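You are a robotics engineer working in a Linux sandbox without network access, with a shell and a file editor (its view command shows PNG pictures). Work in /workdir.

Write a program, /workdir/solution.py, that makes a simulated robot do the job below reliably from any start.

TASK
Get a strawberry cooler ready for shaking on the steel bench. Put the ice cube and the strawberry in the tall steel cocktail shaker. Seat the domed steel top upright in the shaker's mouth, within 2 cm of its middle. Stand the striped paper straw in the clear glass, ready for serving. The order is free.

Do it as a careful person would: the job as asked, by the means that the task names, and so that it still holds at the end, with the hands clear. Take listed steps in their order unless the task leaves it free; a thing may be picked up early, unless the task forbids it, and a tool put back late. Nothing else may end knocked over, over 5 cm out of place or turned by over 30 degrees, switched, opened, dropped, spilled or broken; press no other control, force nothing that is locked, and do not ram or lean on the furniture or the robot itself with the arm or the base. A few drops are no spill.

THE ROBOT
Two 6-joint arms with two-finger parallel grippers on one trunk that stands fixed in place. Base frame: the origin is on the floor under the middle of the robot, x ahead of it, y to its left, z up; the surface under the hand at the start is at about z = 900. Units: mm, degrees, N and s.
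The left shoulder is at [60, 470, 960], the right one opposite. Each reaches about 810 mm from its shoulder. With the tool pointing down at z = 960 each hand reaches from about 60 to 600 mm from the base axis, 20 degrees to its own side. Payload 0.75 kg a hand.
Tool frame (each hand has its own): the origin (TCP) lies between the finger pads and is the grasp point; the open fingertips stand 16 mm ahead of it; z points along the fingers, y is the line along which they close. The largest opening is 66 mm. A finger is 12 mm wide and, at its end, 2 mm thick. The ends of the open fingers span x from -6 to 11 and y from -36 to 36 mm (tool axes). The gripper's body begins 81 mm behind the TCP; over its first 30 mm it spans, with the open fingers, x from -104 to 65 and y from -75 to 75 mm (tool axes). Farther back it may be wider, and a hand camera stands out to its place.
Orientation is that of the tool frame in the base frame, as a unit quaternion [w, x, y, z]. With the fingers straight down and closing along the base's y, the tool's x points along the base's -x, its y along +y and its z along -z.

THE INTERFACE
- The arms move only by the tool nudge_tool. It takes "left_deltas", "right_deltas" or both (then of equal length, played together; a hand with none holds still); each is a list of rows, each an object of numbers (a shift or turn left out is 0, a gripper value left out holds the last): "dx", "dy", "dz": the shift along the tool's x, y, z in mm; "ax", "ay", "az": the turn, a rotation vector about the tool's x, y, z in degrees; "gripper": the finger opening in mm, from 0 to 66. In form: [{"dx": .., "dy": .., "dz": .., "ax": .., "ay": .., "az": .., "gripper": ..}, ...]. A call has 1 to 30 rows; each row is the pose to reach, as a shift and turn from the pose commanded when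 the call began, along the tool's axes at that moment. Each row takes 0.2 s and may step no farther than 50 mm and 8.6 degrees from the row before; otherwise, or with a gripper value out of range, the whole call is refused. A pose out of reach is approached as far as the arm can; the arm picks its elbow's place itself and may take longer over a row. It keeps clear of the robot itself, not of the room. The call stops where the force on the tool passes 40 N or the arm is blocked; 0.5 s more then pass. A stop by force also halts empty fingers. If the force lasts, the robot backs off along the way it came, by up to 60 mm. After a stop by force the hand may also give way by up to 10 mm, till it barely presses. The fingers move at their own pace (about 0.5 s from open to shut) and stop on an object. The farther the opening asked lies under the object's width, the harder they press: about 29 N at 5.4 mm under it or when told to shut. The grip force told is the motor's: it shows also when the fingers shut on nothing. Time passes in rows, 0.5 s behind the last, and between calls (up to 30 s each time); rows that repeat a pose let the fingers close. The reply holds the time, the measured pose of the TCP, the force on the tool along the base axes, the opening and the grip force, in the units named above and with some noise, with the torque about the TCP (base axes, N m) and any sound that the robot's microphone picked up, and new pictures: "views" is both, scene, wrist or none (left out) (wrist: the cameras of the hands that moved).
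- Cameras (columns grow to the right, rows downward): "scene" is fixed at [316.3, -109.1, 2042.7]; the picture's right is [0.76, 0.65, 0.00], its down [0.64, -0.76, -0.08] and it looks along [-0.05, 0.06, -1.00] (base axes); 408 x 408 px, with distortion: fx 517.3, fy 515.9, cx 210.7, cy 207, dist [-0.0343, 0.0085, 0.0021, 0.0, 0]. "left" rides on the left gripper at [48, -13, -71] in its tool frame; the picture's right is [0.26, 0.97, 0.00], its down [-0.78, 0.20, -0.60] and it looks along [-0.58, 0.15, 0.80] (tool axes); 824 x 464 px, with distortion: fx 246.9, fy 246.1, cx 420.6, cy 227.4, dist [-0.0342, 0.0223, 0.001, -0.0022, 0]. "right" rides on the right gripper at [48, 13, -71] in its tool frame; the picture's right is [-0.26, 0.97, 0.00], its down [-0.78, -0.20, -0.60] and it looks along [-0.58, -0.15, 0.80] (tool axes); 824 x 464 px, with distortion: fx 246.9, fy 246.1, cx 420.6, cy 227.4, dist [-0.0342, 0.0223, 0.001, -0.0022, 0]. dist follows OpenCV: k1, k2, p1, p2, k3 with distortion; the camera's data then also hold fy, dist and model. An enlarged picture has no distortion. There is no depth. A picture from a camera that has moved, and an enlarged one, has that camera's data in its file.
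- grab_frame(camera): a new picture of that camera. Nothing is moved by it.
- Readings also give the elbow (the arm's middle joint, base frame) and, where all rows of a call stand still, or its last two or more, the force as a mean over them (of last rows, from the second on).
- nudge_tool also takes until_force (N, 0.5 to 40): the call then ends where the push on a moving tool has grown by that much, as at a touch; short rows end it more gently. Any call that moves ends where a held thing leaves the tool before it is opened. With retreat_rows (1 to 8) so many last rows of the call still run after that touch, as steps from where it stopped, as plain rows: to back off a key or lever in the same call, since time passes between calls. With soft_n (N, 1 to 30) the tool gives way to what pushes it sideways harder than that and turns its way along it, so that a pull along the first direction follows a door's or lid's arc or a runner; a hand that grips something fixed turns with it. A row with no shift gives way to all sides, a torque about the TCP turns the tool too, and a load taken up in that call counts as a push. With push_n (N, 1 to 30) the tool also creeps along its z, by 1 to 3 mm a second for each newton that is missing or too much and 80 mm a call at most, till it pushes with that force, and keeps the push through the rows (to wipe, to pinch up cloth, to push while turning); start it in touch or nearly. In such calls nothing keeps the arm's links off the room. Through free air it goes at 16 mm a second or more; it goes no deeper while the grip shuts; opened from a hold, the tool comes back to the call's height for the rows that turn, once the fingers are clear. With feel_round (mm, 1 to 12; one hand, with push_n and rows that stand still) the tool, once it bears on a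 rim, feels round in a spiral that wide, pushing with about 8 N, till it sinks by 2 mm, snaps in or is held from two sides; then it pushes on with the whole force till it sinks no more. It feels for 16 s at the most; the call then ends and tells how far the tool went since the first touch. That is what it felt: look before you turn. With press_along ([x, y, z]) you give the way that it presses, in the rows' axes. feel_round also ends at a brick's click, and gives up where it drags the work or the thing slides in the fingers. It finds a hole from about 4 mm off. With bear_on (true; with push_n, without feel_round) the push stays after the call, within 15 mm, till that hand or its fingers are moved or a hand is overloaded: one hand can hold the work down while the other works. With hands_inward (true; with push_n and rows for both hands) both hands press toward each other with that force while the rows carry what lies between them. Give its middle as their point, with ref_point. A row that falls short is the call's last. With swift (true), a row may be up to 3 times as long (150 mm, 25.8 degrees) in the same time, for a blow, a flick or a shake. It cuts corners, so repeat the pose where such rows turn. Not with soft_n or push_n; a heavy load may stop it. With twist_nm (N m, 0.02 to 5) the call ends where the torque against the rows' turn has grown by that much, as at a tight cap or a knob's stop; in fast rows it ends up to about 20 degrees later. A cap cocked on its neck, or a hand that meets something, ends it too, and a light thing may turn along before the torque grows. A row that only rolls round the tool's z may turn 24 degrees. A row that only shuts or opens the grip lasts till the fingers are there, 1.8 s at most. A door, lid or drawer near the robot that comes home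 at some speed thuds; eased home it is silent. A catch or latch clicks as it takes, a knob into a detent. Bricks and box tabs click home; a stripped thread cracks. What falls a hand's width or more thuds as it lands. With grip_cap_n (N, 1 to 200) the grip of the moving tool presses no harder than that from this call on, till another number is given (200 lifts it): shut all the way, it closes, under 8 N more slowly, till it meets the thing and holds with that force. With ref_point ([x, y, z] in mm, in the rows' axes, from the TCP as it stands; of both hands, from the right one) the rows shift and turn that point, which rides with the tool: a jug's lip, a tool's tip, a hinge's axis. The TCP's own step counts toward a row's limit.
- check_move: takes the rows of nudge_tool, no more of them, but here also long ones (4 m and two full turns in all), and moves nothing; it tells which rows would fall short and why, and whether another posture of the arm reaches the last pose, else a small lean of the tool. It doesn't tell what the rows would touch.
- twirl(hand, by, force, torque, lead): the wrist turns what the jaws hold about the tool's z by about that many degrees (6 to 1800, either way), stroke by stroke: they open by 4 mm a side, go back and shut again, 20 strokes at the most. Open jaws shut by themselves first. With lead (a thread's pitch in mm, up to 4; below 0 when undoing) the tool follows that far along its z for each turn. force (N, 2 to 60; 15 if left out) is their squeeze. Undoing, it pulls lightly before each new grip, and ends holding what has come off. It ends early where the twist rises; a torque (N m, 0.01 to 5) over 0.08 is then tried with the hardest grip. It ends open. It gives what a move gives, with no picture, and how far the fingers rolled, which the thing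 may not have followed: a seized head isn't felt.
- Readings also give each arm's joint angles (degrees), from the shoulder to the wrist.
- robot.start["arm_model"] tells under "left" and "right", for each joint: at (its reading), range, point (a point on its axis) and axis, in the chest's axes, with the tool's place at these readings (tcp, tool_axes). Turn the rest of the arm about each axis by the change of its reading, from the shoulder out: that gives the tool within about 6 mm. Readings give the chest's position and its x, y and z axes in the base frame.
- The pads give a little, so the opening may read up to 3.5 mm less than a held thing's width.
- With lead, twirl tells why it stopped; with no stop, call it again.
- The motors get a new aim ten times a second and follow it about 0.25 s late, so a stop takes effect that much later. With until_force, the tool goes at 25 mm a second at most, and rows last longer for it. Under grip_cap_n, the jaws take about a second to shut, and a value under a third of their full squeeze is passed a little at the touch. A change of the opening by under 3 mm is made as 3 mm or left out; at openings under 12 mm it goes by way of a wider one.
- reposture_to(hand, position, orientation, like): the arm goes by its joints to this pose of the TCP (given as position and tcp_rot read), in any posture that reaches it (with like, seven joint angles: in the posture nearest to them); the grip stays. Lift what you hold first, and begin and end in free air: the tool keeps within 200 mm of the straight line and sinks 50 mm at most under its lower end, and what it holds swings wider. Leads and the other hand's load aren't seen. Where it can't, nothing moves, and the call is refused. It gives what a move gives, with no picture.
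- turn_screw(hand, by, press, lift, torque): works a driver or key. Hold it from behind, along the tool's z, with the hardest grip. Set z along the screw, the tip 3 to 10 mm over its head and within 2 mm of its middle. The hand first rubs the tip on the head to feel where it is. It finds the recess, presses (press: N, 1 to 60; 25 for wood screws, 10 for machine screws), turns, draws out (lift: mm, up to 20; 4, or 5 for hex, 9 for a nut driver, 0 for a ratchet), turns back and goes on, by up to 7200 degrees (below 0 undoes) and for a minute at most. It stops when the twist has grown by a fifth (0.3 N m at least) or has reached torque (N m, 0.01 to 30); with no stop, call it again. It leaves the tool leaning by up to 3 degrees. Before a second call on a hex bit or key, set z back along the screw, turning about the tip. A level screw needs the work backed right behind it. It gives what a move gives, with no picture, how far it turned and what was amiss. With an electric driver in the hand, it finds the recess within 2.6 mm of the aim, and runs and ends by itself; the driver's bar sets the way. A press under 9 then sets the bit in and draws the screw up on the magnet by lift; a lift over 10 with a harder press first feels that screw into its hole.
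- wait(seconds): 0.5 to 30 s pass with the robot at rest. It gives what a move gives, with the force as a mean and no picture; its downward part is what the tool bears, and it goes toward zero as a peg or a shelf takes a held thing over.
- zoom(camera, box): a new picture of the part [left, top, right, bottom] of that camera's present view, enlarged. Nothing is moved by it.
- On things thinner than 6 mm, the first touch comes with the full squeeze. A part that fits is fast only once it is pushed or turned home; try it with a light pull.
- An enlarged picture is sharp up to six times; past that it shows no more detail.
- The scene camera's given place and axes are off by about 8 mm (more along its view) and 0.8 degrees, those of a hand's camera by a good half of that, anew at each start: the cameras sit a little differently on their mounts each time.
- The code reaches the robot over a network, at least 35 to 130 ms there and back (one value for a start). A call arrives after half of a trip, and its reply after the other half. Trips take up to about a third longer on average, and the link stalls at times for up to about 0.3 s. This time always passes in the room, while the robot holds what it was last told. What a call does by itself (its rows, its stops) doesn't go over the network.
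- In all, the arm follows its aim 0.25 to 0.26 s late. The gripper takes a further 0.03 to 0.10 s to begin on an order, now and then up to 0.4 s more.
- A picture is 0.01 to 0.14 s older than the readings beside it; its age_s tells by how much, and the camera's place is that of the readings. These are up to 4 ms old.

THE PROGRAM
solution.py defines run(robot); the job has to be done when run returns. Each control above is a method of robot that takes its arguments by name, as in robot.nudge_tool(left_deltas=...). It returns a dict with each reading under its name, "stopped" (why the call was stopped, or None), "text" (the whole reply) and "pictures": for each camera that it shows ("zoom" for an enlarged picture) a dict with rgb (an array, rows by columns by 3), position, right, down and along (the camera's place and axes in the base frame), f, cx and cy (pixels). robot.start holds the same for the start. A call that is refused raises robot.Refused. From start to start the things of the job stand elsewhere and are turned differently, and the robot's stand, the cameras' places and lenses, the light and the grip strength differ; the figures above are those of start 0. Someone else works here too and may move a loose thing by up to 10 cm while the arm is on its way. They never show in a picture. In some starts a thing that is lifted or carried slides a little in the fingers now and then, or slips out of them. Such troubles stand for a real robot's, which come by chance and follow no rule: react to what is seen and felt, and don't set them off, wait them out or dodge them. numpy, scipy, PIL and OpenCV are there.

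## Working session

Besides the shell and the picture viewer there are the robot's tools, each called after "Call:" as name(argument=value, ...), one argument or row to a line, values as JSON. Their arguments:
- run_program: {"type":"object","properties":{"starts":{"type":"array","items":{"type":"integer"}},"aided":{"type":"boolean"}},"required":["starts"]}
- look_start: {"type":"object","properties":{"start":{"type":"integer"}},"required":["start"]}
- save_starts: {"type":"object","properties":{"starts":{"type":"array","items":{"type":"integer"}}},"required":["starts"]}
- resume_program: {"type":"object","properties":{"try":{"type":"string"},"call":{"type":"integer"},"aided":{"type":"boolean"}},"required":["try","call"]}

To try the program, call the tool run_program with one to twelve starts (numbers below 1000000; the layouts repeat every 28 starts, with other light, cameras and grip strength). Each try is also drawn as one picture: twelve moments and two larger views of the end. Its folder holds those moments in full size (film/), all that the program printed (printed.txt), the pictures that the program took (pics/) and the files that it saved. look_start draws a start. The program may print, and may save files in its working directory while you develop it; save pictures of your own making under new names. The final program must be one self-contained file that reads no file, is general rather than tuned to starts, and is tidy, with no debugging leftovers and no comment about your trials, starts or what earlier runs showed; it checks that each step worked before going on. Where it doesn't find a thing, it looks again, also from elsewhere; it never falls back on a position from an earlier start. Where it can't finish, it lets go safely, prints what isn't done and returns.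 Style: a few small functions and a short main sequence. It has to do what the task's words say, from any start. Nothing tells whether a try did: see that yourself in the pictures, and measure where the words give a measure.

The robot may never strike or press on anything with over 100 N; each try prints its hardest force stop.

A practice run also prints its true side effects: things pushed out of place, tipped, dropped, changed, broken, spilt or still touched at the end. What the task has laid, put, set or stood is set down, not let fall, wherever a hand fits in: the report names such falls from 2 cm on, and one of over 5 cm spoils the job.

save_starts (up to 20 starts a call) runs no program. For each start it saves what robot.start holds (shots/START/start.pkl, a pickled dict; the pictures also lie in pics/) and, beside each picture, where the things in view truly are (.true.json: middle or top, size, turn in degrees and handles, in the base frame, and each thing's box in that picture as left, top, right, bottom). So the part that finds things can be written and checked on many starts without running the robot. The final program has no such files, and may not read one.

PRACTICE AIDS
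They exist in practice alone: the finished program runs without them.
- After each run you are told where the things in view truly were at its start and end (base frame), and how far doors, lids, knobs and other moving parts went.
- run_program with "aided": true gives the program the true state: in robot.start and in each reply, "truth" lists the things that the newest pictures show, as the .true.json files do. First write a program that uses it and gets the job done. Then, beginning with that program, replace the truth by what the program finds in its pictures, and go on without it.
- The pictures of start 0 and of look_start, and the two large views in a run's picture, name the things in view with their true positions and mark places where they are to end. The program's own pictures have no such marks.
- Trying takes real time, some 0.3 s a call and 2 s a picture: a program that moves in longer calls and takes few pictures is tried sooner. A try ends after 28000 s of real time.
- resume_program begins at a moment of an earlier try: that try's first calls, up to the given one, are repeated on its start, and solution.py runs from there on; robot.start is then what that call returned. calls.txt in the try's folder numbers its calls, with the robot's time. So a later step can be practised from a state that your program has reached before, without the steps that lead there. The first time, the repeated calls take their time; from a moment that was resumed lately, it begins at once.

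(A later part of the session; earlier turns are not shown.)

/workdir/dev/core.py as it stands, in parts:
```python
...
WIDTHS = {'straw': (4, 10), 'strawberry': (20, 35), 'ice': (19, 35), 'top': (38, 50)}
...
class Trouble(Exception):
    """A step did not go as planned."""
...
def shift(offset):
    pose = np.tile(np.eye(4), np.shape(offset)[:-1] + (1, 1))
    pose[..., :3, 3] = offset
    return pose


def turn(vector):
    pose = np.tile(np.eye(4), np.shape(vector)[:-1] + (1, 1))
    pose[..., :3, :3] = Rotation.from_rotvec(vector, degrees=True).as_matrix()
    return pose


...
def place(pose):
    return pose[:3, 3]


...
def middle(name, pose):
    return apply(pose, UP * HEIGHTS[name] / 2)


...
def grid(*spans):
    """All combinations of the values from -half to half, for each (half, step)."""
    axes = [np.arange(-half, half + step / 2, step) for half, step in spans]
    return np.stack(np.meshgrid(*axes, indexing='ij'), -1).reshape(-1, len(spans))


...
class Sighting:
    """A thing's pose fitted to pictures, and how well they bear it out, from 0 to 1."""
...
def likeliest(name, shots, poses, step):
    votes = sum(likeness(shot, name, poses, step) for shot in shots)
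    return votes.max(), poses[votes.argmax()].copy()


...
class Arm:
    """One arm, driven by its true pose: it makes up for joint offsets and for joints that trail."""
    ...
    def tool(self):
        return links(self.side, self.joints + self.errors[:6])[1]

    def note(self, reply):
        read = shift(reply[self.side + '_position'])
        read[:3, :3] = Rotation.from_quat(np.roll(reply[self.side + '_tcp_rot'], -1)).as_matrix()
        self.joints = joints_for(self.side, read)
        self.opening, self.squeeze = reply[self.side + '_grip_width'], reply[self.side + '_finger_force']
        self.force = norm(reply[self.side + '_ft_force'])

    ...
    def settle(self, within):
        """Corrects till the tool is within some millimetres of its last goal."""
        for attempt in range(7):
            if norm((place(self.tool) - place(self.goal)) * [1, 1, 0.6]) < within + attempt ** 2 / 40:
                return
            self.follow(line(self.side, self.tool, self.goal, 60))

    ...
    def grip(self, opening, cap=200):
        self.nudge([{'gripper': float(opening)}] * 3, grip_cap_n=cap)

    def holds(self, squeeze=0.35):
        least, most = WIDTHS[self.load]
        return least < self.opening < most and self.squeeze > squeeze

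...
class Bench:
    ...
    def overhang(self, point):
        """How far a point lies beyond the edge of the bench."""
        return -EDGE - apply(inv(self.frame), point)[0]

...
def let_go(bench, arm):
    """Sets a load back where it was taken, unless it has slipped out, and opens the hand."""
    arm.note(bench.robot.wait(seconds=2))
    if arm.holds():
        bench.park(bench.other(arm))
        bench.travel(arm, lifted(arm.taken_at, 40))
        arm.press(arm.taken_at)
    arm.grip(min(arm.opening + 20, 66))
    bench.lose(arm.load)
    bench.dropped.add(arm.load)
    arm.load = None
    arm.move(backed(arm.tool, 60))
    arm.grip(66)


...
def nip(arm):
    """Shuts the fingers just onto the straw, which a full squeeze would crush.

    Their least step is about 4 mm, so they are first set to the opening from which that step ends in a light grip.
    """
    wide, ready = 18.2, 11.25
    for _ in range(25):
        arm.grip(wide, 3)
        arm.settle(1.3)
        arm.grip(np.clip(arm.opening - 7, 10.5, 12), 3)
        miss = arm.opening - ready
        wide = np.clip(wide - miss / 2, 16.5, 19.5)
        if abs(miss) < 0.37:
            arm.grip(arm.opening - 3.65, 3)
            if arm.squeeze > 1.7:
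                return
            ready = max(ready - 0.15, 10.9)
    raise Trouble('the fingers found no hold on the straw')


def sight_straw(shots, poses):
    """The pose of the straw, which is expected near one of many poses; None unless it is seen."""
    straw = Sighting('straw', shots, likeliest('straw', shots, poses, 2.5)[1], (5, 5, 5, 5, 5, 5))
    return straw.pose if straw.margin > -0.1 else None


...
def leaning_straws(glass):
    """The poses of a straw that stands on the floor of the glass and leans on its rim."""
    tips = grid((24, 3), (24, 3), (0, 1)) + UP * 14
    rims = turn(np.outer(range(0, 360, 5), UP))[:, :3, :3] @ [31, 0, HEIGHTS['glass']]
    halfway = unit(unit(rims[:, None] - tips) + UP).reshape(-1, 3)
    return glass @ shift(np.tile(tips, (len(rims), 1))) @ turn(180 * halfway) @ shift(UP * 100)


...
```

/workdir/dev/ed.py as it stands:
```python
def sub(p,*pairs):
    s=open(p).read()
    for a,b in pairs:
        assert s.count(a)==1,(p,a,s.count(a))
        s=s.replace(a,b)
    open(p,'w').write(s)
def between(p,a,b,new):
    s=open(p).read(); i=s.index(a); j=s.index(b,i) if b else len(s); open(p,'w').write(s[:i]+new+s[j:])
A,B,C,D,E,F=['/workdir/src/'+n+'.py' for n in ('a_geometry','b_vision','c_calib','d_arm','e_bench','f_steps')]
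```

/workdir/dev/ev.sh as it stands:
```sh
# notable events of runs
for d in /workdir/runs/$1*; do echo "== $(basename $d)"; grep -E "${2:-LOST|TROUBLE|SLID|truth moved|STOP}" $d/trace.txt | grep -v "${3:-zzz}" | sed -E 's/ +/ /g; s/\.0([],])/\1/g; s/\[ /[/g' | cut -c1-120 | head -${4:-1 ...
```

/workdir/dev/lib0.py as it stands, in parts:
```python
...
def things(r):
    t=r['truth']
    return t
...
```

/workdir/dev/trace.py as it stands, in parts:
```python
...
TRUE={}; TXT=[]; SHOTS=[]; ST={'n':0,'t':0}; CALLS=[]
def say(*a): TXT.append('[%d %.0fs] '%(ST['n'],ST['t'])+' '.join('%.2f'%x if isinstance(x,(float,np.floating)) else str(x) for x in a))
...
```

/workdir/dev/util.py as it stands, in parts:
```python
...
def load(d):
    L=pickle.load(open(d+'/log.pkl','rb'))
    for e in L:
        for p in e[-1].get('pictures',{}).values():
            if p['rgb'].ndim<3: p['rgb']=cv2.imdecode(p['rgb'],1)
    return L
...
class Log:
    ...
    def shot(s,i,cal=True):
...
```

View /workdir/dev/a.png

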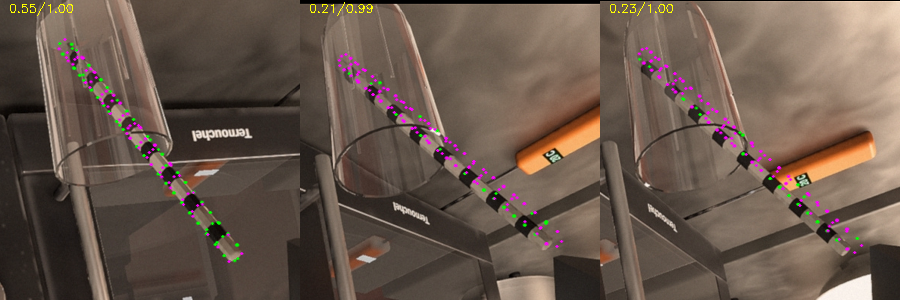

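```bash
cd /workdir && cat dev/build.py; cat > dev/t.py <<'E'
from ed import *
sub(D,('''        least, most = WIDTHS[self.load]
''','''        """Whether the fingers, given a moment to settle, are on their load."""
        self.note(self.robot.wait(seconds=1))
        least, most = WIDTHS[self.load]
'''))
sub(F,("    arm.note(bench.robot.wait(seconds=2))\n",""),
('''    straw = Sighting('straw', shots, likeliest('straw', shots, poses, 2.5)[1], (5, 5, 5, 5, 5, 5))
''','''    nearby = shift(grid((10, 2), (10, 2), (0, 1)))[:, None] @ turn(grid((5, 1), (5, 1), (0, 1)))
    poses = likeliest('straw', shots, poses, 2.5)[1] @ nearby.reshape(-1, 4, 4)
    straw = Sighting('straw', shots, likeliest('straw', shots, poses, 2.5)[1], (5, 5, 5, 5, 5, 5))
'''))
between(F,'    wide, ready = 18.2','def sight_straw','''    wide, ready = 18.2, 11.15
    for attempt in range(30):
        arm.grip(wide, 3)
        arm.settle(1.3)
        arm.grip(np.clip(arm.opening - 7, 10.5, 12), 3)
        miss = arm.opening - ready
        wide = np.clip(wide - miss / 2, 16.5, 19.5)
        if abs(miss) < 0.3 + attempt / 50:
            arm.grip(arm.opening - 3.65, 3)
            if arm.squeeze > 1.7:
                return
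    raise Trouble('the fingers found no hold on the straw')


''')
E
python3 dev/t.py; cat > dev/t.py <<'E'
from util import *
L=Log('041_start65'); S=[L.shot(i) for i in (62,64,66)]; print(place(sight_straw(S,leaning_straws(S[0].things['glass']))))
E
python3 dev/t.py
cat dev/trace.py > dev/slip.py; cat >> dev/slip.py <<'E'
RNG=np.random.default_rng(); DONE=set()
_nudge=Arm.nudge
def _inject(a,rows,**k):
    f=sys._getframe(1); names=[]
    while f: names.append(f.f_code.co_name); f=f.f_back
    if a.load and a.load not in DONE and 'travel' in names and len(rows)>6:
        DONE.add(a.load); i=int(RNG.integers(1,len(rows)-2)); rows=[dict(r) for r in rows[:i+2]]; rows[i]['gripper']=min(a.opening+14,66.)
        p=a.tool; _nudge(a,rows,**k); say('INJECT',a.load,i,'from',middle(a.load,a.tool@a.held)); a.grip(0 if a.load!='straw' else 7.5,3); a.robot.wait(seconds=3); a.robot.grab_frame(camera='scene')
        say('INJECT landed',TRUE[a.load]['centre'],TRUE[a.load]['tilt'],'over',ST['b'].overhang(TRUE[a.load]['centre']))
        raise Trouble('injected')
    return _nudge(a,rows,**k)
Arm.nudge=_inject
E
python3 dev/build.py slip.py
```

```text
import glob,sys
src=''.join(open(f).read() for f in sorted(glob.glob('/workdir/src/*.py')))
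open('/workdir/dev/core.py','w').write(src)
if len(sys.argv)>1: open('/workdir/solution.py','w').write(src+''.join(open('/workdir/dev/'+f).read() for f in sys.argv[1:] if f!='final'))
[474.7 149.8 995.3]
```

Call:
run_program(
  starts=[57,59,61,63,66,67,69,70],
  aided=true,
)

```text
start 57: the program ran to its end; ended at 1382 s after 479 calls; force stops 1, the hardest at 40 N; side effects: shaker was pushed out of place; shaker lid is still touched; picture: runs/042_start57/film.png
truly, at the start (base frame, mm): ice cube middle [345.0, -280.0, 912.0], turned -95.0 degrees; cocktail shaker middle [435.0, -88.0, 971.0], turned -103.0 degrees; hulled strawberry middle [305.0, -108.0, 916.0], turned 111.0 degrees; shaker top middle [447.0, -336.0, 946.0], turned -135.0 degrees; paper straw middle [319.0, -4.0, 904.0], turned -93.0 degrees; water glass top [422.0, 91.0, 912.0], turned 149.0 degrees; probe thermometer middle [452.0, 385.0, 909.0], turned -93.0 degrees; mini oven door middle [579.0, -343.0, 1044.0], turned to -0.0 degrees (shut 0.0, open 88.0); microwave door middle [561.0, 296.0, 1051.0], turned to 0.0 degrees (shut 0.0, open 100.0); mini oven temperature dial middle [554.0, -562.0, 1093.0], turned to 0.0 degrees (shut 0.0, open 270.0); soup bowl middle [417.0, 788.0, 926.0], turned -92.0 degrees; microwave time dial middle [524.0, 53.0, 1057.0], turned to 0.0 degrees (shut 0.0, open 330.0); mini oven timer dial middle [554.0, -562.0, 994.0], turned to 0.0 degrees (shut 0.0, open 270.0)
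truly, at the end (base frame, mm): cocktail shaker middle [367.0, 37.0, 972.0], turned -86.0 degrees; shaker top middle [363.0, 35.0, 1086.0], turned -107.0 degrees; paper straw middle [287.0, 73.0, 904.0], turned -72.0 degrees; water glass top [422.0, 91.0, 912.0], turned 149.0 degrees; microwave time dial middle [524.0, 53.0, 1057.0], turned to 0.0 degrees (shut 0.0, open 330.0); water glass middle [422.0, 91.0, 949.0], turned 149.0 degrees; microwave start button middle [532.0, 31.0, 950.0], slid to -0.0 (shut 0.0, open 2.0); microwave stop button middle [534.0, 75.0, 950.0], slid to -0.0 (shut 0.0, open 2.0); microwave door middle [561.0, 296.0, 1051.0], turned to 0.0 degrees (shut 0.0, open 100.0); probe thermometer middle [452.0, 385.0, 909.0], turned -93.0 degrees
truly, parts that move: mini oven door turns from 0 (shut) to 88 (open) degrees: -0 at the start, -0 to -0 on the way, -0 at the end; microwave door turns from 0 (shut) to 100 (open) degrees: 0 at the start, 0 to 0 on the way, 0 at the end; mini oven temperature dial turns from 0 (shut) to 270 (open) degrees: 0 at the start, 0 to 0 on the way, 0 at the end; microwave time dial turns from 0 (shut) to 330 (open) degrees: 0 at the start, 0 to 0 on the way, 0 at the end; mini oven timer dial turns from 0 (shut) to 270 (open) degrees: 0 at the start, 0 to 0 on the way, 0 at the end; microwave stop button slides from 0 (shut) to 2 (open) mm: -0 at the start, -0 to -0 on the way, -0 at the end; microwave start button slides from 0 (shut) to 2 (open) mm: -0 at the start, -0 to -0 on the way, -0 at the end; microwave turntable turns from 0 (shut) to 90 (open) degrees: 0 at the start, 0 to 0 on the way, 0 at the end
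trouble: injected
trouble: injected
trouble: the strawberry was not seen in the shaker
trouble: the strawberry was not seen in the shaker
trouble: the strawberry was not seen in the shaker
not done: put the strawberry in the shaker
trouble: injected
trouble: the right arm stopped in row 7 (right hand): the arm was blocked (hand on the other arm); the commanded pose is now the measured one
trouble: there is no clear way for the left arm
trouble: there is no clear way for the left arm
not done: seat the top
trouble: there is no clear way for the left arm
trouble: there is no clear way for the left arm
trouble: there is no clear way for the left arm
trouble: there is no clear way for the left arm
not done: stand the straw in the glass
trouble: there is no clear way for the right arm
trouble: there is no clear way for the right arm
not done: take the hands clear

start 59: the program ran to its end; ended at 1018 s after 462 calls; force stops 3, the hardest at 52 N; side effects: none; picture: runs/042_start59/film.png
truly, at the start (base frame, mm): ice cube middle [313.0, -134.0, 912.0], turned 75.0 degrees; cocktail shaker middle [428.0, -79.0, 971.0], turned -20.0 degrees; hulled strawberry middle [325.0, -76.0, 916.0], turned -155.0 degrees; shaker top middle [378.0, -226.0, 946.0], turned 39.0 degrees; paper straw middle [333.0, 35.0, 904.0], turned -88.0 degrees; water glass top [436.0, 111.0, 912.0], turned -107.0 degrees; probe thermometer middle [435.0, 433.0, 909.0], turned -88.0 degrees; microwave door middle [551.0, 353.0, 1051.0], turned to 0.0 degrees (shut 0.0, open 100.0); mini oven temperature dial middle [612.0, -503.0, 1093.0], turned to 0.0 degrees (shut 0.0, open 270.0); mini oven timer dial middle [612.0, -503.0, 994.0], turned to 0.0 degrees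 (shut 0.0, open 270.0); mini oven door middle [619.0, -283.0, 1044.0], turned to -0.0 degrees (shut 0.0, open 88.0); soup bowl middle [367.0, 831.0, 926.0], turned -87.0 degrees; microwave time dial middle [533.0, 107.0, 1057.0], turned to 0.0 degrees (shut 0.0, open 330.0); water glass middle [436.0, 111.0, 949.0], turned -107.0 degrees
truly, at the end (base frame, mm): cocktail shaker middle [428.0, -78.0, 971.0], turned -20.0 degrees; shaker top middle [428.0, -78.0, 1078.0], turned 102.0 degrees; paper straw middle [322.0, 60.0, 904.0], turned 99.0 degrees; water glass top [436.0, 111.0, 912.0], turned -107.0 degrees; water glass middle [436.0, 111.0, 949.0], turned -107.0 degrees; microwave time dial middle [533.0, 107.0, 1057.0], turned to 0.0 degrees (shut 0.0, open 330.0); microwave start button middle [543.0, 86.0, 950.0], slid to -0.0 (shut 0.0, open 2.0); microwave stop button middle [541.0, 130.0, 950.0], slid to -0.0 (shut 0.0, open 2.0); mini oven temperature dial middle [612.0, -503.0, 1093.0], turned to 0.0 degrees (shut 0.0, open 270.0); mini oven door middle [619.0, -283.0, 1044.0], turned to -0.0 degrees (shut 0.0, open 88.0); mini oven timer dial middle [612.0, -503.0, 994.0], turned to 0.0 degrees (shut 0.0, open 270.0); microwave door middle [551.0, 353.0, 1051.0], turned to 0.0 degrees (shut 0.0, open 100.0); probe thermometer middle [435.0, 433.0, 909.0], turned -88.0 degrees
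truly, parts that move: microwave door turns from 0 (shut) to 100 (open) degrees: 0 at the start, 0 to 0 on the way, 0 at the end; mini oven temperature dial turns from 0 (shut) to 270 (open) degrees: 0 at the start, 0 to 0 on the way, 0 at the end; mini oven timer dial turns from 0 (shut) to 270 (open) degrees: 0 at the start, 0 to 0 on the way, 0 at the end; mini oven door turns from 0 (shut) to 88 (open) degrees: -0 at the start, -0 to -0 on the way, -0 at the end; microwave time dial turns from 0 (shut) to 330 (open) degrees: 0 at the start, 0 to 0 on the way, 0 at the end; microwave start button slides from 0 (shut) to 2 (open) mm: -0 at the start, -0 to -0 on the way, -0 at the end; microwave stop button slides from 0 (shut) to 2 (open) mm: -0 at the start, -0 to -0 on the way, -0 at the end; microwave turntable turns from 0 (shut) to 90 (open) degrees: 0 at the start, 0 to 0 on the way, 0 at the end
trouble: injected
trouble: injected
trouble: injected
trouble: row 14 steps farther than a row can; nothing moved
trouble: the right arm stopped in row 4 (right hand): the held thing left the tool; the commanded pose is now the measured one
trouble: injected
trouble: there is no clear way for the left arm
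trouble: there is no clear way for the left arm
trouble: there is no clear way for the left arm
not done: stand the straw in the glass
trouble: there is no clear way for the left arm
trouble: there is no clear way for the left arm
not done: take the hands clear

start 61: the program ran to its end; ended at 2470 s after 706 calls; force stops 3, the hardest at 40 N; side effects: straw on the floor; shaker lid on the floor; shaker lid was dropped, not set down; straw was dropped, not set down; picture: runs/042_start61/film.png
truly, at the start (base frame, mm): ice cube middle [264.0, -289.0, 912.0], turned 61.0 degrees; cocktail shaker middle [437.0, -84.0, 971.0], turned -86.0 degrees; hulled strawberry middle [304.0, -79.0, 916.0], turned 142.0 degrees; shaker top middle [316.0, -198.0, 946.0], turned 6.0 degrees; paper straw middle [321.0, 10.0, 904.0], turned -92.0 degrees; water glass top [385.0, 127.0, 912.0], turned 51.0 degrees; probe thermometer middle [447.0, 401.0, 909.0], turned -92.0 degrees; mini oven temperature dial middle [567.0, -544.0, 1093.0], turned to 0.0 degrees (shut 0.0, open 270.0); microwave door middle [558.0, 314.0, 1051.0], turned to 0.0 degrees (shut 0.0, open 100.0); mini oven timer dial middle [567.0, -544.0, 994.0], turned to 0.0 degrees (shut 0.0, open 270.0); mini oven door middle [588.0, -324.0, 1044.0], turned to -0.0 degrees (shut 0.0, open 88.0); water glass middle [385.0, 127.0, 949.0], turned 51.0 degrees; soup bowl middle [404.0, 803.0, 926.0], turned -91.0 degrees
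truly, at the end (base frame, mm): ice cube middle [454.0, -81.0, 916.0], turned 59.0 degrees; cocktail shaker middle [444.0, -78.0, 971.0], turned -90.0 degrees; hulled strawberry middle [335.0, -14.0, 912.0], turned 171.0 degrees; shaker top middle [299.0, -263.0, 46.0], turned 170.0 degrees; paper straw middle [258.0, -167.0, 4.0], turned 101.0 degrees; water glass top [387.0, 139.0, 912.0], turned 43.0 degrees; microwave time dial middle [525.0, 70.0, 1057.0], turned to 0.0 degrees (shut 0.0, open 330.0); water glass middle [387.0, 139.0, 949.0], turned 43.0 degrees; microwave start button middle [534.0, 48.0, 950.0], slid to -0.0 (shut 0.0, open 2.0); microwave stop button middle [535.0, 92.0, 950.0], slid to -0.0 (shut 0.0, open 2.0); microwave door middle [558.0, 314.0, 1051.0], turned to 0.0 degrees (shut 0.0, open 100.0); mini oven door middle [588.0, -324.0, 1044.0], turned to -0.0 degrees (shut 0.0, open 88.0)
truly, parts that move: mini oven temperature dial turns from 0 (shut) to 270 (open) degrees: 0 at the start, 0 to 0 on the way, 0 at the end; microwave door turns from 0 (shut) to 100 (open) degrees: 0 at the start, 0 to 0 on the way, 0 at the end; mini oven timer dial turns from 0 (shut) to 270 (open) degrees: 0 at the start, 0 to 0 on the way, 0 at the end; mini oven door turns from 0 (shut) to 88 (open) degrees: -0 at the start, -0 to -0 on the way, -0 at the end; microwave time dial turns from 0 (shut) to 330 (open) degrees: 0 at the start, 0 to 0 on the way, 0 at the end; microwave start button slides from 0 (shut) to 2 (open) mm: -0 at the start, -0 to -0 on the way, -0 at the end; microwave stop button slides from 0 (shut) to 2 (open) mm: -0 at the start, -0 to -0 on the way, -0 at the end; microwave turntable turns from 0 (shut) to 90 (open) degrees: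 0 at the start, 0 to 0 on the way, 0 at the end
trouble: injected
trouble: injected
trouble: row 9 steps farther than a row can; nothing moved
trouble: the strawberry is not firmly in the fingers
trouble: the right arm is blocked
not done: put the strawberry in the shaker
trouble: the top is not firmly in the fingers
trouble: injected
trouble: the top is not firmly in the fingers
trouble: the top is not firmly in the fingers
not done: seat the top
trouble: the straw was not found
trouble: there is no clear way for the right arm
trouble: there is no clear way for the right arm
trouble: there is no clear way for the right arm
not done: stand the straw in the glass
trouble: there is no clear way for the right arm
trouble: there is no clear way for the right arm
not done: take the hands clear

start 63: the program ran to its end; ended at 403 s after 200 calls; force stops 0; side effects: none; picture: runs/042_start63/film.png
truly, at the start (base frame, mm): ice cube middle [457.0, -216.0, 912.0], turned -136.0 degrees; cocktail shaker middle [619.0, -139.0, 971.0], turned -176.0 degrees; hulled strawberry middle [493.0, -142.0, 916.0], turned -25.0 degrees; shaker top middle [606.0, -266.0, 946.0], turned -44.0 degrees; paper straw middle [508.0, 1.0, 904.0], turned -93.0 degrees; probe thermometer middle [645.0, 389.0, 909.0], turned -93.0 degrees
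truly, at the end (base frame, mm): ice cube middle [670.0, -185.0, 912.0], turned -178.0 degrees; cocktail shaker middle [619.0, -139.0, 971.0], turned -176.0 degrees; hulled strawberry middle [587.0, -207.0, 912.0], turned -142.0 degrees; shaker top middle [606.0, -266.0, 946.0], turned -45.0 degrees; paper straw middle [508.0, 1.0, 904.0], turned -93.0 degrees; water glass middle [549.0, 98.0, 949.0], turned -31.0 degrees; microwave time dial middle [713.0, 56.0, 1057.0], turned to 0.0 degrees (shut 0.0, open 330.0); microwave start button middle [721.0, 33.0, 950.0], slid to -0.0 (shut 0.0, open 2.0); mini oven door middle [764.0, -341.0, 1044.0], turned to -0.0 degrees (shut 0.0, open 88.0); microwave stop button middle [724.0, 77.0, 950.0], slid to -0.0 (shut 0.0, open 2.0); probe thermometer middle [645.0, 389.0, 909.0], turned -93.0 degrees
truly, parts that move: mini oven door turns from 0 (shut) to 88 (open) degrees: -0 at the start, -0 to -0 on the way, -0 at the end; microwave time dial turns from 0 (shut) to 330 (open) degrees: 0 at the start, 0 to 0 on the way, 0 at the end; microwave start button slides from 0 (shut) to 2 (open) mm: -0 at the start, -0 to -0 on the way, -0 at the end; microwave stop button slides from 0 (shut) to 2 (open) mm: -0 at the start, -0 to -0 on the way, -0 at the end; mini oven temperature dial turns from 0 (shut) to 270 (open) degrees: 0 at the start, 0 to 0 on the way, 0 at the end; microwave door turns from 0 (shut) to 100 (open) degrees: 0 at the start, 0 to 0 on the way, 0 at the end; microwave turntable turns from 0 (shut) to 90 (open) degrees: 0 at the start, 0 to 0 on the way, 0 at the end; mini oven timer dial turns from 0 (shut) to 270 (open) degrees: 0 at the start, 0 to 0 on the way, 0 at the end
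trouble: injected
trouble: there is no clear way to the ice
trouble: there is no clear way to the ice
trouble: there is no clear way to the ice
not done: put the ice cube in the shaker
trouble: injected
, in look_round
    self.travel(arm, tool)
    ~~~~~~~~~~~^^^^^^^^^^^
  File "solution.py", line 1256, in g
    r=f(*a,**k); after(r,*a,**k); return r
  File "solution.py", line 716, in travel
    paths = {height: route(arm.side, arm.tool, tool, height) for height in np.arange(self.ceiling if self.lost else 920, 1340, 40)}
                                     ^^^^^^^^
  File "solution.py", line 520, in tool
    return links(self.side, self.joints + self.errors[:6])[1]
                            ~~~~~~~~~~~~^~~~~~~~~~~~~~~~~
TypeError: unsupported operand type(s) for +: 'NoneType' and 'float'

start 66: the program ran to its end; ended at 2044 s after 803 calls; force stops 0; side effects: shaker tipped; shaker was pushed out of place; picture: runs/042_start66/film.png
truly, at the start (base frame, mm): ice cube middle [327.0, -143.0, 912.0], turned 128.0 degrees; cocktail shaker middle [433.0, -130.0, 971.0], turned 95.0 degrees; hulled strawberry middle [287.0, -62.0, 916.0], turned -65.0 degrees; shaker top middle [331.0, -285.0, 946.0], turned -168.0 degrees; paper straw middle [312.0, 51.0, 904.0], turned -89.0 degrees; water glass top [358.0, 193.0, 912.0], turned -74.0 degrees; probe thermometer middle [416.0, 449.0, 909.0], turned -89.0 degrees; microwave door middle [531.0, 368.0, 1051.0], turned to 0.0 degrees (shut 0.0, open 100.0); mini oven temperature dial middle [587.0, -489.0, 1093.0], turned to 0.0 degrees (shut 0.0, open 270.0); mini oven timer dial middle [587.0, -489.0, 994.0], turned to 0.0 degrees (shut 0.0, open 270.0); water glass middle [358.0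, 193.0, 949.0], turned -74.0 degrees; mini oven door middle [596.0, -268.0, 1044.0], turned to -0.0 degrees (shut 0.0, open 88.0); microwave time dial middle [512.0, 123.0, 1057.0], turned to 0.0 degrees (shut 0.0, open 330.0); microwave stop button middle [520.0, 145.0, 950.0], slid to -0.0 (shut 0.0, open 2.0); soup bowl middle [351.0, 847.0, 926.0], turned -87.0 degrees
truly, at the end (base frame, mm): cocktail shaker middle [406.0, 12.0, 936.0], turned -133.0 degrees; hulled strawberry middle [295.0, -113.0, 912.0], turned -170.0 degrees; shaker top middle [331.0, -285.0, 946.0], turned -168.0 degrees; paper straw middle [385.0, 180.0, 999.0], turned 175.0 degrees; water glass top [358.0, 193.0, 912.0], turned -74.0 degrees; probe thermometer middle [416.0, 449.0, 909.0], turned -89.0 degrees; microwave door middle [531.0, 368.0, 1051.0], turned to 0.0 degrees (shut 0.0, open 100.0); water glass middle [358.0, 193.0, 949.0], turned -74.0 degrees; mini oven temperature dial middle [587.0, -489.0, 1093.0], turned to 0.0 degrees (shut 0.0, open 270.0); microwave time dial middle [512.0, 123.0, 1057.0], turned to 0.0 degrees (shut 0.0, open 330.0); mini oven door middle [596.0, -268.0, 1044.0], turned to -0.0 degrees (shut 0.0, open 88.0); mini oven timer dial middle [587.0, -489.0, 994.0], turned to 0.0 degrees (shut 0.0, open 270.0); microwave stop button middle [520.0, 145.0, 950.0], slid to -0.0 (shut 0.0, open 2.0)
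truly, parts that move: microwave door turns from 0 (shut) to 100 (open) degrees: 0 at the start, 0 to 0 on the way, 0 at the end; mini oven temperature dial turns from 0 (shut) to 270 (open) degrees: 0 at the start, 0 to 0 on the way, 0 at the end; mini oven timer dial turns from 0 (shut) to 270 (open) degrees: 0 at the start, 0 to 0 on the way, 0 at the end; mini oven door turns from 0 (shut) to 88 (open) degrees: -0 at the start, -0 to -0 on the way, -0 at the end; microwave time dial turns from 0 (shut) to 330 (open) degrees: 0 at the start, 0 to 0 on the way, 0 at the end; microwave stop button slides from 0 (shut) to 2 (open) mm: -0 at the start, -0 to -0 on the way, -0 at the end; microwave start button slides from 0 (shut) to 2 (open) mm: -0 at the start, -0 to -0 on the way, -0 at the end; microwave turntable turns from 0 (shut) to 90 (open) degrees: 0 at the start, 0 to 0 on the way, 0 at the end
trouble: injected
trouble: the ice was not seen in the shaker
trouble: the ice was not seen in the shaker
trouble: the ice was not seen in the shaker
not done: put the ice cube in the shaker
trouble: injected
trouble: the strawberry is not firmly in the fingers
trouble: the shaker was not found
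trouble: the shaker was not found
not done: put the strawberry in the shaker
trouble: the shaker was not found
trouble: the shaker was not found
trouble: the shaker was not found
trouble: the shaker was not found
not done: seat the top
trouble: injected
trouble: the left arm stopped in row 4 (left hand): the held thing left the tool; the commanded pose is now the measured one
trouble: the left arm stopped in row 3 (left hand): the held thing left the tool; the commanded pose is now the measured one

start 67: the program ran to its end; ended at 1794 s after 823 calls; force stops 13, the hardest at 56 N; side effects: none; picture: runs/042_start67/film.png
truly, at the start (base frame, mm): ice cube middle [404.0, 15.0, 912.0], turned 17.0 degrees; cocktail shaker middle [505.0, 1.0, 971.0], turned -5.0 degrees; hulled strawberry middle [453.0, -103.0, 916.0], turned -151.0 degrees; shaker top middle [405.0, -211.0, 946.0], turned 130.0 degrees; paper straw middle [349.0, 60.0, 904.0], turned -84.0 degrees; water glass top [371.0, 129.0, 912.0], turned 89.0 degrees; probe thermometer middle [419.0, 465.0, 909.0], turned -84.0 degrees; microwave door middle [541.0, 394.0, 1051.0], turned to 0.0 degrees (shut 0.0, open 100.0); mini oven temperature dial middle [670.0, -455.0, 1093.0], turned to 0.0 degrees (shut 0.0, open 270.0); mini oven timer dial middle [670.0, -455.0, 994.0], turned to 0.0 degrees (shut 0.0, open 270.0); water glass middle [371.0, 129.0, 949.0], turned 89.0 degrees; microwave time dial middle [542.0, 148.0, 1057.0], turned to 0.0 degrees (shut 0.0, open 330.0); microwave stop button middle [549.0, 171.0, 950.0], slid to -0.0 (shut 0.0, open 2.0); mini oven door middle [660.0, -234.0, 1044.0], turned to -0.0 degrees (shut 0.0, open 88.0)
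truly, at the end (base frame, mm): cocktail shaker middle [560.0, -42.0, 971.0], turned -6.0 degrees; hulled strawberry middle [471.0, -99.0, 916.0], turned -154.0 degrees; shaker top middle [559.0, -41.0, 1079.0], turned 24.0 degrees; paper straw middle [372.0, 54.0, 904.0], turned 68.0 degrees; water glass top [371.0, 129.0, 912.0], turned 89.0 degrees; water glass middle [371.0, 129.0, 949.0], turned 89.0 degrees; probe thermometer middle [419.0, 465.0, 909.0], turned -84.0 degrees; microwave stop button middle [549.0, 171.0, 950.0], slid to -0.0 (shut 0.0, open 2.0); microwave start button middle [554.0, 127.0, 950.0], slid to -0.0 (shut 0.0, open 2.0); microwave time dial middle [542.0, 148.0, 1057.0], turned to 0.0 degrees (shut 0.0, open 330.0); mini oven temperature dial middle [670.0, -455.0, 1093.0], turned to 0.0 degrees (shut 0.0, open 270.0); microwave door middle [541.0, 394.0, 1051.0], turned to 0.0 degrees (shut 0.0, open 100.0)
truly, parts that move: microwave door turns from 0 (shut) to 100 (open) degrees: 0 at the start, 0 to 0 on the way, 0 at the end; mini oven temperature dial turns from 0 (shut) to 270 (open) degrees: 0 at the start, 0 to 0 on the way, 0 at the end; mini oven timer dial turns from 0 (shut) to 270 (open) degrees: 0 at the start, 0 to 0 on the way, 0 at the end; microwave time dial turns from 0 (shut) to 330 (open) degrees: 0 at the start, 0 to 0 on the way, 0 at the end; microwave stop button slides from 0 (shut) to 2 (open) mm: -0 at the start, -0 to -0 on the way, -0 at the end; mini oven door turns from 0 (shut) to 88 (open) degrees: -0 at the start, -0 to -0 on the way, -0 at the end; microwave start button slides from 0 (shut) to 2 (open) mm: -0 at the start, -0 to -0 on the way, -0 at the end; microwave turntable turns from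 0 (shut) to 90 (open) degrees: 0 at the start, 0 to 0 on the way, 0 at the end
trouble: injected
trouble: row 14 steps farther than a row can; nothing moved
trouble: the right arm is blocked
trouble: the right arm is blocked
trouble: the strawberry did not stay in sight
trouble: the strawberry did not stay in sight
not done: put the strawberry in the shaker
trouble: the right arm stopped in row 6 (right hand): the held thing left the tool; the commanded pose is now the measured one
trouble: injected
trouble: the straw is not firmly in the fingers
trouble: there is no clear way for the left arm
trouble: there is no clear way for the left arm
not done: stand the straw in the glass
trouble: there is no clear way for the left arm
trouble: there is no clear way for the left arm
not done: take the hands clear

start 69: the program ran to its end; ended at 221 s after 87 calls; force stops 0; side effects: none; picture: runs/042_start69/film.png
truly, at the start (base frame, mm): ice cube middle [333.0, -18.0, 912.0], turned 110.0 degrees; cocktail shaker middle [509.0, -82.0, 971.0], turned -109.0 degrees; hulled strawberry middle [341.0, -164.0, 916.0], turned -104.0 degrees; shaker top middle [474.0, -223.0, 946.0], turned 93.0 degrees; paper straw middle [377.0, 55.0, 904.0], turned -91.0 degrees; water glass top [442.0, 156.0, 912.0], turned 108.0 degrees; probe thermometer middle [497.0, 448.0, 909.0], turned -91.0 degrees; mini oven temperature dial middle [631.0, -495.0, 1093.0], turned to 0.0 degrees (shut 0.0, open 270.0); microwave door middle [609.0, 363.0, 1051.0], turned to 0.0 degrees (shut 0.0, open 100.0); mini oven timer dial middle [631.0, -495.0, 994.0], turned to 0.0 degrees (shut 0.0, open 270.0); water glass middle [442.0, 156.0, 949.0], turned 108.0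 degrees; mini oven door middle [649.0, -275.0, 1044.0], turned to -0.0 degrees (shut 0.0, open 88.0)
truly, at the end (base frame, mm): ice cube middle [532.0, -151.0, 912.0], turned -160.0 degrees; cocktail shaker middle [509.0, -82.0, 971.0], turned -109.0 degrees; hulled strawberry middle [341.0, -164.0, 916.0], turned -104.0 degrees; shaker top middle [474.0, -223.0, 946.0], turned 93.0 degrees; paper straw middle [377.0, 55.0, 904.0], turned -91.0 degrees; water glass top [442.0, 156.0, 912.0], turned 108.0 degrees; water glass middle [442.0, 156.0, 949.0], turned 108.0 degrees; probe thermometer middle [497.0, 448.0, 909.0], turned -91.0 degrees; microwave time dial middle [580.0, 119.0, 1057.0], turned to 0.0 degrees (shut 0.0, open 330.0); microwave door middle [609.0, 363.0, 1051.0], turned to 0.0 degrees (shut 0.0, open 100.0); microwave start button middle [589.0, 97.0, 950.0], slid to -0.0 (shut 0.0, open 2.0); microwave stop button middle [589.0, 141.0, 950.0], slid to -0.0 (shut 0.0, open 2.0)
truly, parts that move: mini oven temperature dial turns from 0 (shut) to 270 (open) degrees: 0 at the start, 0 to 0 on the way, 0 at the end; microwave door turns from 0 (shut) to 100 (open) degrees: 0 at the start, 0 to 0 on the way, 0 at the end; mini oven timer dial turns from 0 (shut) to 270 (open) degrees: 0 at the start, 0 to 0 on the way, 0 at the end; mini oven door turns from 0 (shut) to 88 (open) degrees: -0 at the start, -0 to -0 on the way, -0 at the end; microwave time dial turns from 0 (shut) to 330 (open) degrees: 0 at the start, 0 to 0 on the way, 0 at the end; microwave start button slides from 0 (shut) to 2 (open) mm: -0 at the start, -0 to -0 on the way, -0 at the end; microwave stop button slides from 0 (shut) to 2 (open) mm: -0 at the start, -0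 to -0 on the way, -0 at the end; microwave turntable turns from 0 (shut) to 90 (open) degrees: 0 at the start, 0 to 0 on the way, 0 at the end
trouble: injected
trouble: there is no clear way to the ice
trouble: there is no clear way to the ice
trouble: there is no clear way to the ice
not done: put the ice cube in the shaker
within)
    ~~~~~~~~~~~^^^^^^^^
  File "solution.py", line 590, in settle
    self.follow(line(self.side, self.tool, self.goal, 60))
    ~~~~~~~~~~~^^^^^^^^^^^^^^^^^^^^^^^^^^^^^^^^^^^^^^^^^^^
  File "solution.py", line 573, in follow
    while not self.drive(path, 0.7):
              ~~~~~~~~~~^^^^^^^^^^^
  File "solution.py", line 567, in drive
    self.lag = self.lag + arrived * telling * np.clip(learning * (goal - self.joints), -0.4, 0.4)
                                                                  ~~~~~^~~~~~~~~~~~~
TypeError: unsupported operand type(s) for -: 'float' and 'NoneType'

start 70: the program ran to its end; ended at 2130 s after 668 calls; force stops 2, the hardest at 73 N; side effects: shaker lid was dropped, not set down; picture: runs/042_start70/film.png
truly, at the start (base frame, mm): ice cube middle [389.0, -231.0, 912.0], turned -56.0 degrees; cocktail shaker middle [418.0, -54.0, 971.0], turned -119.0 degrees; hulled strawberry middle [311.0, -54.0, 916.0], turned -57.0 degrees; shaker top middle [476.0, -331.0, 946.0], turned -56.0 degrees; paper straw middle [334.0, 53.0, 904.0], turned -89.0 degrees; water glass top [388.0, 115.0, 912.0], turned 5.0 degrees; probe thermometer middle [444.0, 449.0, 909.0], turned -89.0 degrees; microwave door middle [558.0, 366.0, 1051.0], turned to 0.0 degrees (shut 0.0, open 100.0); mini oven temperature dial middle [602.0, -491.0, 1093.0], turned to 0.0 degrees (shut 0.0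, open 270.0); mini oven timer dial middle [602.0, -491.0, 994.0], turned to 0.0 degrees (shut 0.0, open 270.0); mini oven door middle [614.0, -270.0, 1044.0], turned to -0.0 degrees (shut 0.0, open 88.0); water glass middle [388.0, 115.0, 949.0], turned 5.0 degrees; microwave time dial middle [535.0, 122.0, 1057.0], turned to 0.0 degrees (shut 0.0, open 330.0)
truly, at the end (base frame, mm): ice cube middle [389.0, -39.0, 916.0], turned 171.0 degrees; cocktail shaker middle [401.0, -44.0, 971.0], turned -110.0 degrees; hulled strawberry middle [416.0, -53.0, 932.0], turned -102.0 degrees; shaker top middle [471.0, -68.0, 946.0], turned -39.0 degrees; paper straw middle [376.0, 134.0, 1000.0], turned 54.0 degrees; water glass top [399.0, 116.0, 912.0], turned -5.0 degrees; probe thermometer middle [444.0, 449.0, 909.0], turned -89.0 degrees; microwave door middle [558.0, 366.0, 1051.0], turned to 0.0 degrees (shut 0.0, open 100.0); water glass middle [399.0, 116.0, 949.0], turned -5.0 degrees; mini oven temperature dial middle [602.0, -491.0, 1093.0], turned to 0.0 degrees (shut 0.0, open 270.0); microwave time dial middle [535.0, 122.0, 1057.0], turned to 0.0 degrees (shut 0.0, open 330.0); mini oven timer dial middle [602.0, -491.0, 994.0], turned to 0.0 degrees (shut 0.0, open 270.0); mini oven door middle [614.0, -270.0, 1044.0], turned to -0.0 degrees (shut 0.0, open 88.0); microwave stop button middle [544.0, 144.0, 950.0], slid to -0.0 (shut 0.0, open 2.0)
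truly, parts that move: microwave door turns from 0 (shut) to 100 (open) degrees: 0 at the start, 0 to 0 on the way, 0 at the end; mini oven temperature dial turns from 0 (shut) to 270 (open) degrees: 0 at the start, 0 to 0 on the way, 0 at the end; mini oven timer dial turns from 0 (shut) to 270 (open) degrees: 0 at the start, 0 to 0 on the way, 0 at the end; mini oven door turns from 0 (shut) to 88 (open) degrees: -0 at the start, -0 to -0 on the way, -0 at the end; microwave time dial turns from 0 (shut) to 330 (open) degrees: 0 at the start, 0 to 0 on the way, 0 at the end; microwave start button slides from 0 (shut) to 2 (open) mm: -0 at the start, -0 to -0 on the way, -0 at the end; microwave stop button slides from 0 (shut) to 2 (open) mm: -0 at the start, -0 to -0 on the way, -0 at the end; microwave turntable turns from 0 (shut) to 90 (open) degrees: 0 at the start, 0 to 0 on the way, 0 at the end
trouble: injected
trouble: injected
trouble: injected
trouble: the top is not firmly in the fingers
trouble: the top was not found
trouble: the top was not found
not done: seat the top
trouble: injected
trouble: the straw was not seen in the glass
```

```bash
cd /workdir && sh dev/ev.sh 042 "INJECT|TROUBLE|STOP|end;" "injected" 16
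```

```text
== 042_start57
[55 154s] INJECT ice 11 from [412. -114.7 1144.1]
[58 161s] INJECT landed [530, -185, 912] 180 over -291.69
[139 307s] INJECT strawberry 9 from [408.2 -116.6 1147.7]
[142 315s] INJECT landed [149, -124, 63] 67 over 91.67
[185 503s] TROUBLE the strawberry was not seen in the shaker
[225 693s] TROUBLE the strawberry was not seen in the shaker
[265 874s] TROUBLE the strawberry was not seen in the shaker
[331 1101s] INJECT top 10 from [452.8 -171. 1123.3]
[334 1109s] INJECT landed [415, -320, 946] 0 over -182.90
[472 1369s] STOP stopped in row 4 (right hand): the force on the tool passed its limit at 40 N (the readings are from af
[479 1382s] STOP stopped in row 7 (right hand): the arm was blocked (hand on the other arm); the commanded pose is now t
[479 1382s] TROUBLE the right arm stopped in row 7 (right hand): the arm was blocked (hand on the other arm); the comman
[479 1382s] TROUBLE there is no clear way for the left arm
[479 1382s] TROUBLE there is no clear way for the left arm
[479 1382s] TROUBLE there is no clear way for the left arm
[479 1382s] TROUBLE there is no clear way for the left arm
== 042_start59
[55 155s] INJECT ice 7 from [374.6 -104.4 1111.9]
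[58 162s] INJECT landed [366, 28, 912] 90 over -107.57
[96 244s] STOP stopped in row 7 (right hand): the force on the tool passed its limit at 52 N (the readings are from afte
[193 482s] INJECT strawberry 4 from [321.5 -78.6 1063.7]
[196 489s] INJECT landed [296, -77, 916] 0 over -34.02
[225 548s] STOP stopped in row 5 (right hand): the force on the tool passed its limit at 49 N (the readings are from aft
[309 692s] INJECT top 2 from [363.3 -241.7 1033.7]
[312 701s] INJECT landed [342, -275, 946] 0 over -73.23
[333 787s] STOP stopped in row 6 (right hand): the force on the tool passed its limit at 40 N (the readings are from aft
[363 856s] STOP stopped in row 4 (right hand): the held thing left the tool; the commanded pose is now the measured one
[363 856s] TROUBLE the right arm stopped in row 4 (right hand): the held thing left the tool; the commanded pose is now 
[455 1006s] INJECT straw 5 from [318.8 60.9 1070. ]
[458 1011s] INJECT landed [322, 60, 904] 90 over -64.69
[462 1018s] TROUBLE there is no clear way for the left arm
[462 1018s] TROUBLE there is no clear way for the left arm
[462 1018s] TROUBLE there is no clear way for the left arm
== 042_start61
[54 153s] INJECT ice 11 from [404.8 -118.3 1140. ]
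[57 159s] INJECT landed [362, -65, 912] 180 over -112.95
[137 288s] INJECT strawberry 7 from [368.7 -87.6 1117.2]
[140 296s] INJECT landed [335, -15, 912] 108 over -84.71
[221 460s] TROUBLE the strawberry is not firmly in the fingers
[283 595s] STOP stopped in row 4 (right hand): the force on the tool passed its limit at 40 N (the readings are from aft
[284 596s] STOP stopped in row 4 (right hand): the force on the tool passed its limit at 40 N (the readings are from aft
[285 598s] STOP stopped in row 5 (right hand): the force on the tool passed its limit at 40 N (the readings are from aft
[285 598s] TROUBLE the right arm is blocked
[326 691s] TROUBLE the top is not firmly in the fingers
[417 977s] INJECT top 1 from [280.4 -191.9 1016.4]
[420 985s] INJECT landed [273, -182, 946] 0 over -26.92
[502 1410s] TROUBLE the top is not firmly in the fingers
[578 1740s] TROUBLE the top is not firmly in the fingers
[703 2453s] TROUBLE the straw was not found
[706 2470s] TROUBLE there is no clear way for the right arm
== 042_start63
[58 154s] INJECT ice 5 from [544. -180. 1073.]
[61 161s] INJECT landed [668, -185, 912] 0 over -240.20
[75 196s] TROUBLE there is no clear way to the ice
[75 196s] TROUBLE there is no clear way to the ice
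[75 196s] TROUBLE there is no clear way to the ice
[193 389s] INJECT strawberry 5 from [540.6 -187.2 1074.7]
[196 396s] INJECT landed [587, -207, 912] 108 over -161.02
[200 403s] end; real 778.11 cpu 90.03 MB 329
== 042_start66
[66 175s] INJECT ice 8 from [403.6 -136. 1147.5]
[69 182s] INJECT landed [203, -113, 58] 90 over 36.56
[111 323s] TROUBLE the ice was not seen in the shaker
[150 463s] TROUBLE the ice was not seen in the shaker
[189 606s] TROUBLE the ice was not seen in the shaker
[245 773s] INJECT strawberry 2 from [281.6 -67.8 1009.2]
[248 780s] INJECT landed [271, -91, 912] 108 over -31.82
[300 899s] TROUBLE the strawberry is not firmly in the fingers
[396 1073s] TROUBLE the shaker was not found
[447 1219s] TROUBLE the shaker was not found
[492 1346s] TROUBLE the shaker was not found
[537 1472s] TROUBLE the shaker was not found
[581 1594s] TROUBLE the shaker was not found
[624 1716s] TROUBLE the shaker was not found
[652 1759s] INJECT straw 22 from [354. 27.7 1116.7]
[655 1764s] INJECT landed [317, 22, 904] 90 over -79.80
== 042_start67
[54 156s] INJECT ice 8 from [451.7 -15.5 1091.5]
[57 162s] INJECT landed [429, 14, 912] 0 over -138.81
[154 347s] STOP stopped in row 6 (right hand): the force on the tool passed its limit at 40 N (the readings are from aft
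[189 412s] STOP stopped in row 6 (right hand): the force on the tool passed its limit at 41 N (the readings are from aft
[195 423s] STOP stopped in row 6 (right hand): the force on the tool passed its limit at 40 N (the readings are from aft
[197 426s] STOP stopped in row 5 (right hand): the force on the tool passed its limit at 41 N (the readings are from aft
[220 473s] STOP stopped in row 7 (right hand): the force on the tool passed its limit at 40 N (the readings are from aft
[242 506s] STOP stopped in row 7 (right hand): the force on the tool passed its limit at 40 N (the readings are from aft
[264 561s] STOP stopped in row 7 (right hand): the force on the tool passed its limit at 40 N (the readings are from aft
[321 678s] STOP stopped in row 6 (right hand): the force on the tool passed its limit at 55 N (the readings are from aft
[322 680s] STOP stopped in row 6 (right hand): the force on the tool passed its limit at 54 N (the readings are from aft
[323 681s] STOP stopped in row 6 (right hand): the force on the tool passed its limit at 56 N (the readings are from aft
[323 681s] TROUBLE the right arm is blocked
[378 825s] STOP stopped in row 7 (right hand): the force on the tool passed its limit at 52 N (the readings are from aft
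[379 827s] STOP stopped in row 6 (right hand): the force on the tool passed its limit at 48 N (the readings are from aft
[380 828s] STOP stopped in row 6 (right hand): the force on the tool passed its limit at 49 N (the readings are from aft
== 042_start69
[66 170s] INJECT ice 6 from [443.5 -100.9 1100.6]
[69 177s] INJECT landed [532, -151, 912] 0 over -225.90
[83 211s] TROUBLE there is no clear way to the ice
[83 211s] TROUBLE there is no clear way to the ice
[83 211s] TROUBLE there is no clear way to the ice
[87 221s] end; real 525.27 cpu 88.64 MB 330
== 042_start70
[58 154s] INJECT ice 1 from [386.4 -227.6 988.7]
[61 160s] INJECT landed [388, -229, 912] 0 over -118.92
[84 225s] STOP stopped in row 6 (right hand): the force on the tool passed its limit at 51 N (the readings are from afte
[182 382s] INJECT strawberry 6 from [353.6 -59.5 1110.9]
[185 389s] INJECT landed [316, -54, 916] 0 over -50.36
[287 555s] INJECT top 9 from [459.9 -163.5 1127.8]
[290 563s] INJECT landed [483, -91, 946] 0 over -216.60
[339 668s] TROUBLE the top is not firmly in the fingers
[386 1002s] TROUBLE the top was not found
[423 1347s] TROUBLE the top was not found
[444 1396s] INJECT straw 11 from [379.4 37. 1086.2]
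[447 1401s] INJECT landed [377, 36, 904] 90 over -113.11
[506 1716s] STOP stopped in row 4 (left hand): the force on the tool passed its limit at 73 N (the readings are from aft
[537 1777s] TROUBLE the straw was not seen in the glass
[668 2130s] end; real 3800.22 cpu 889.55 MB 329
```

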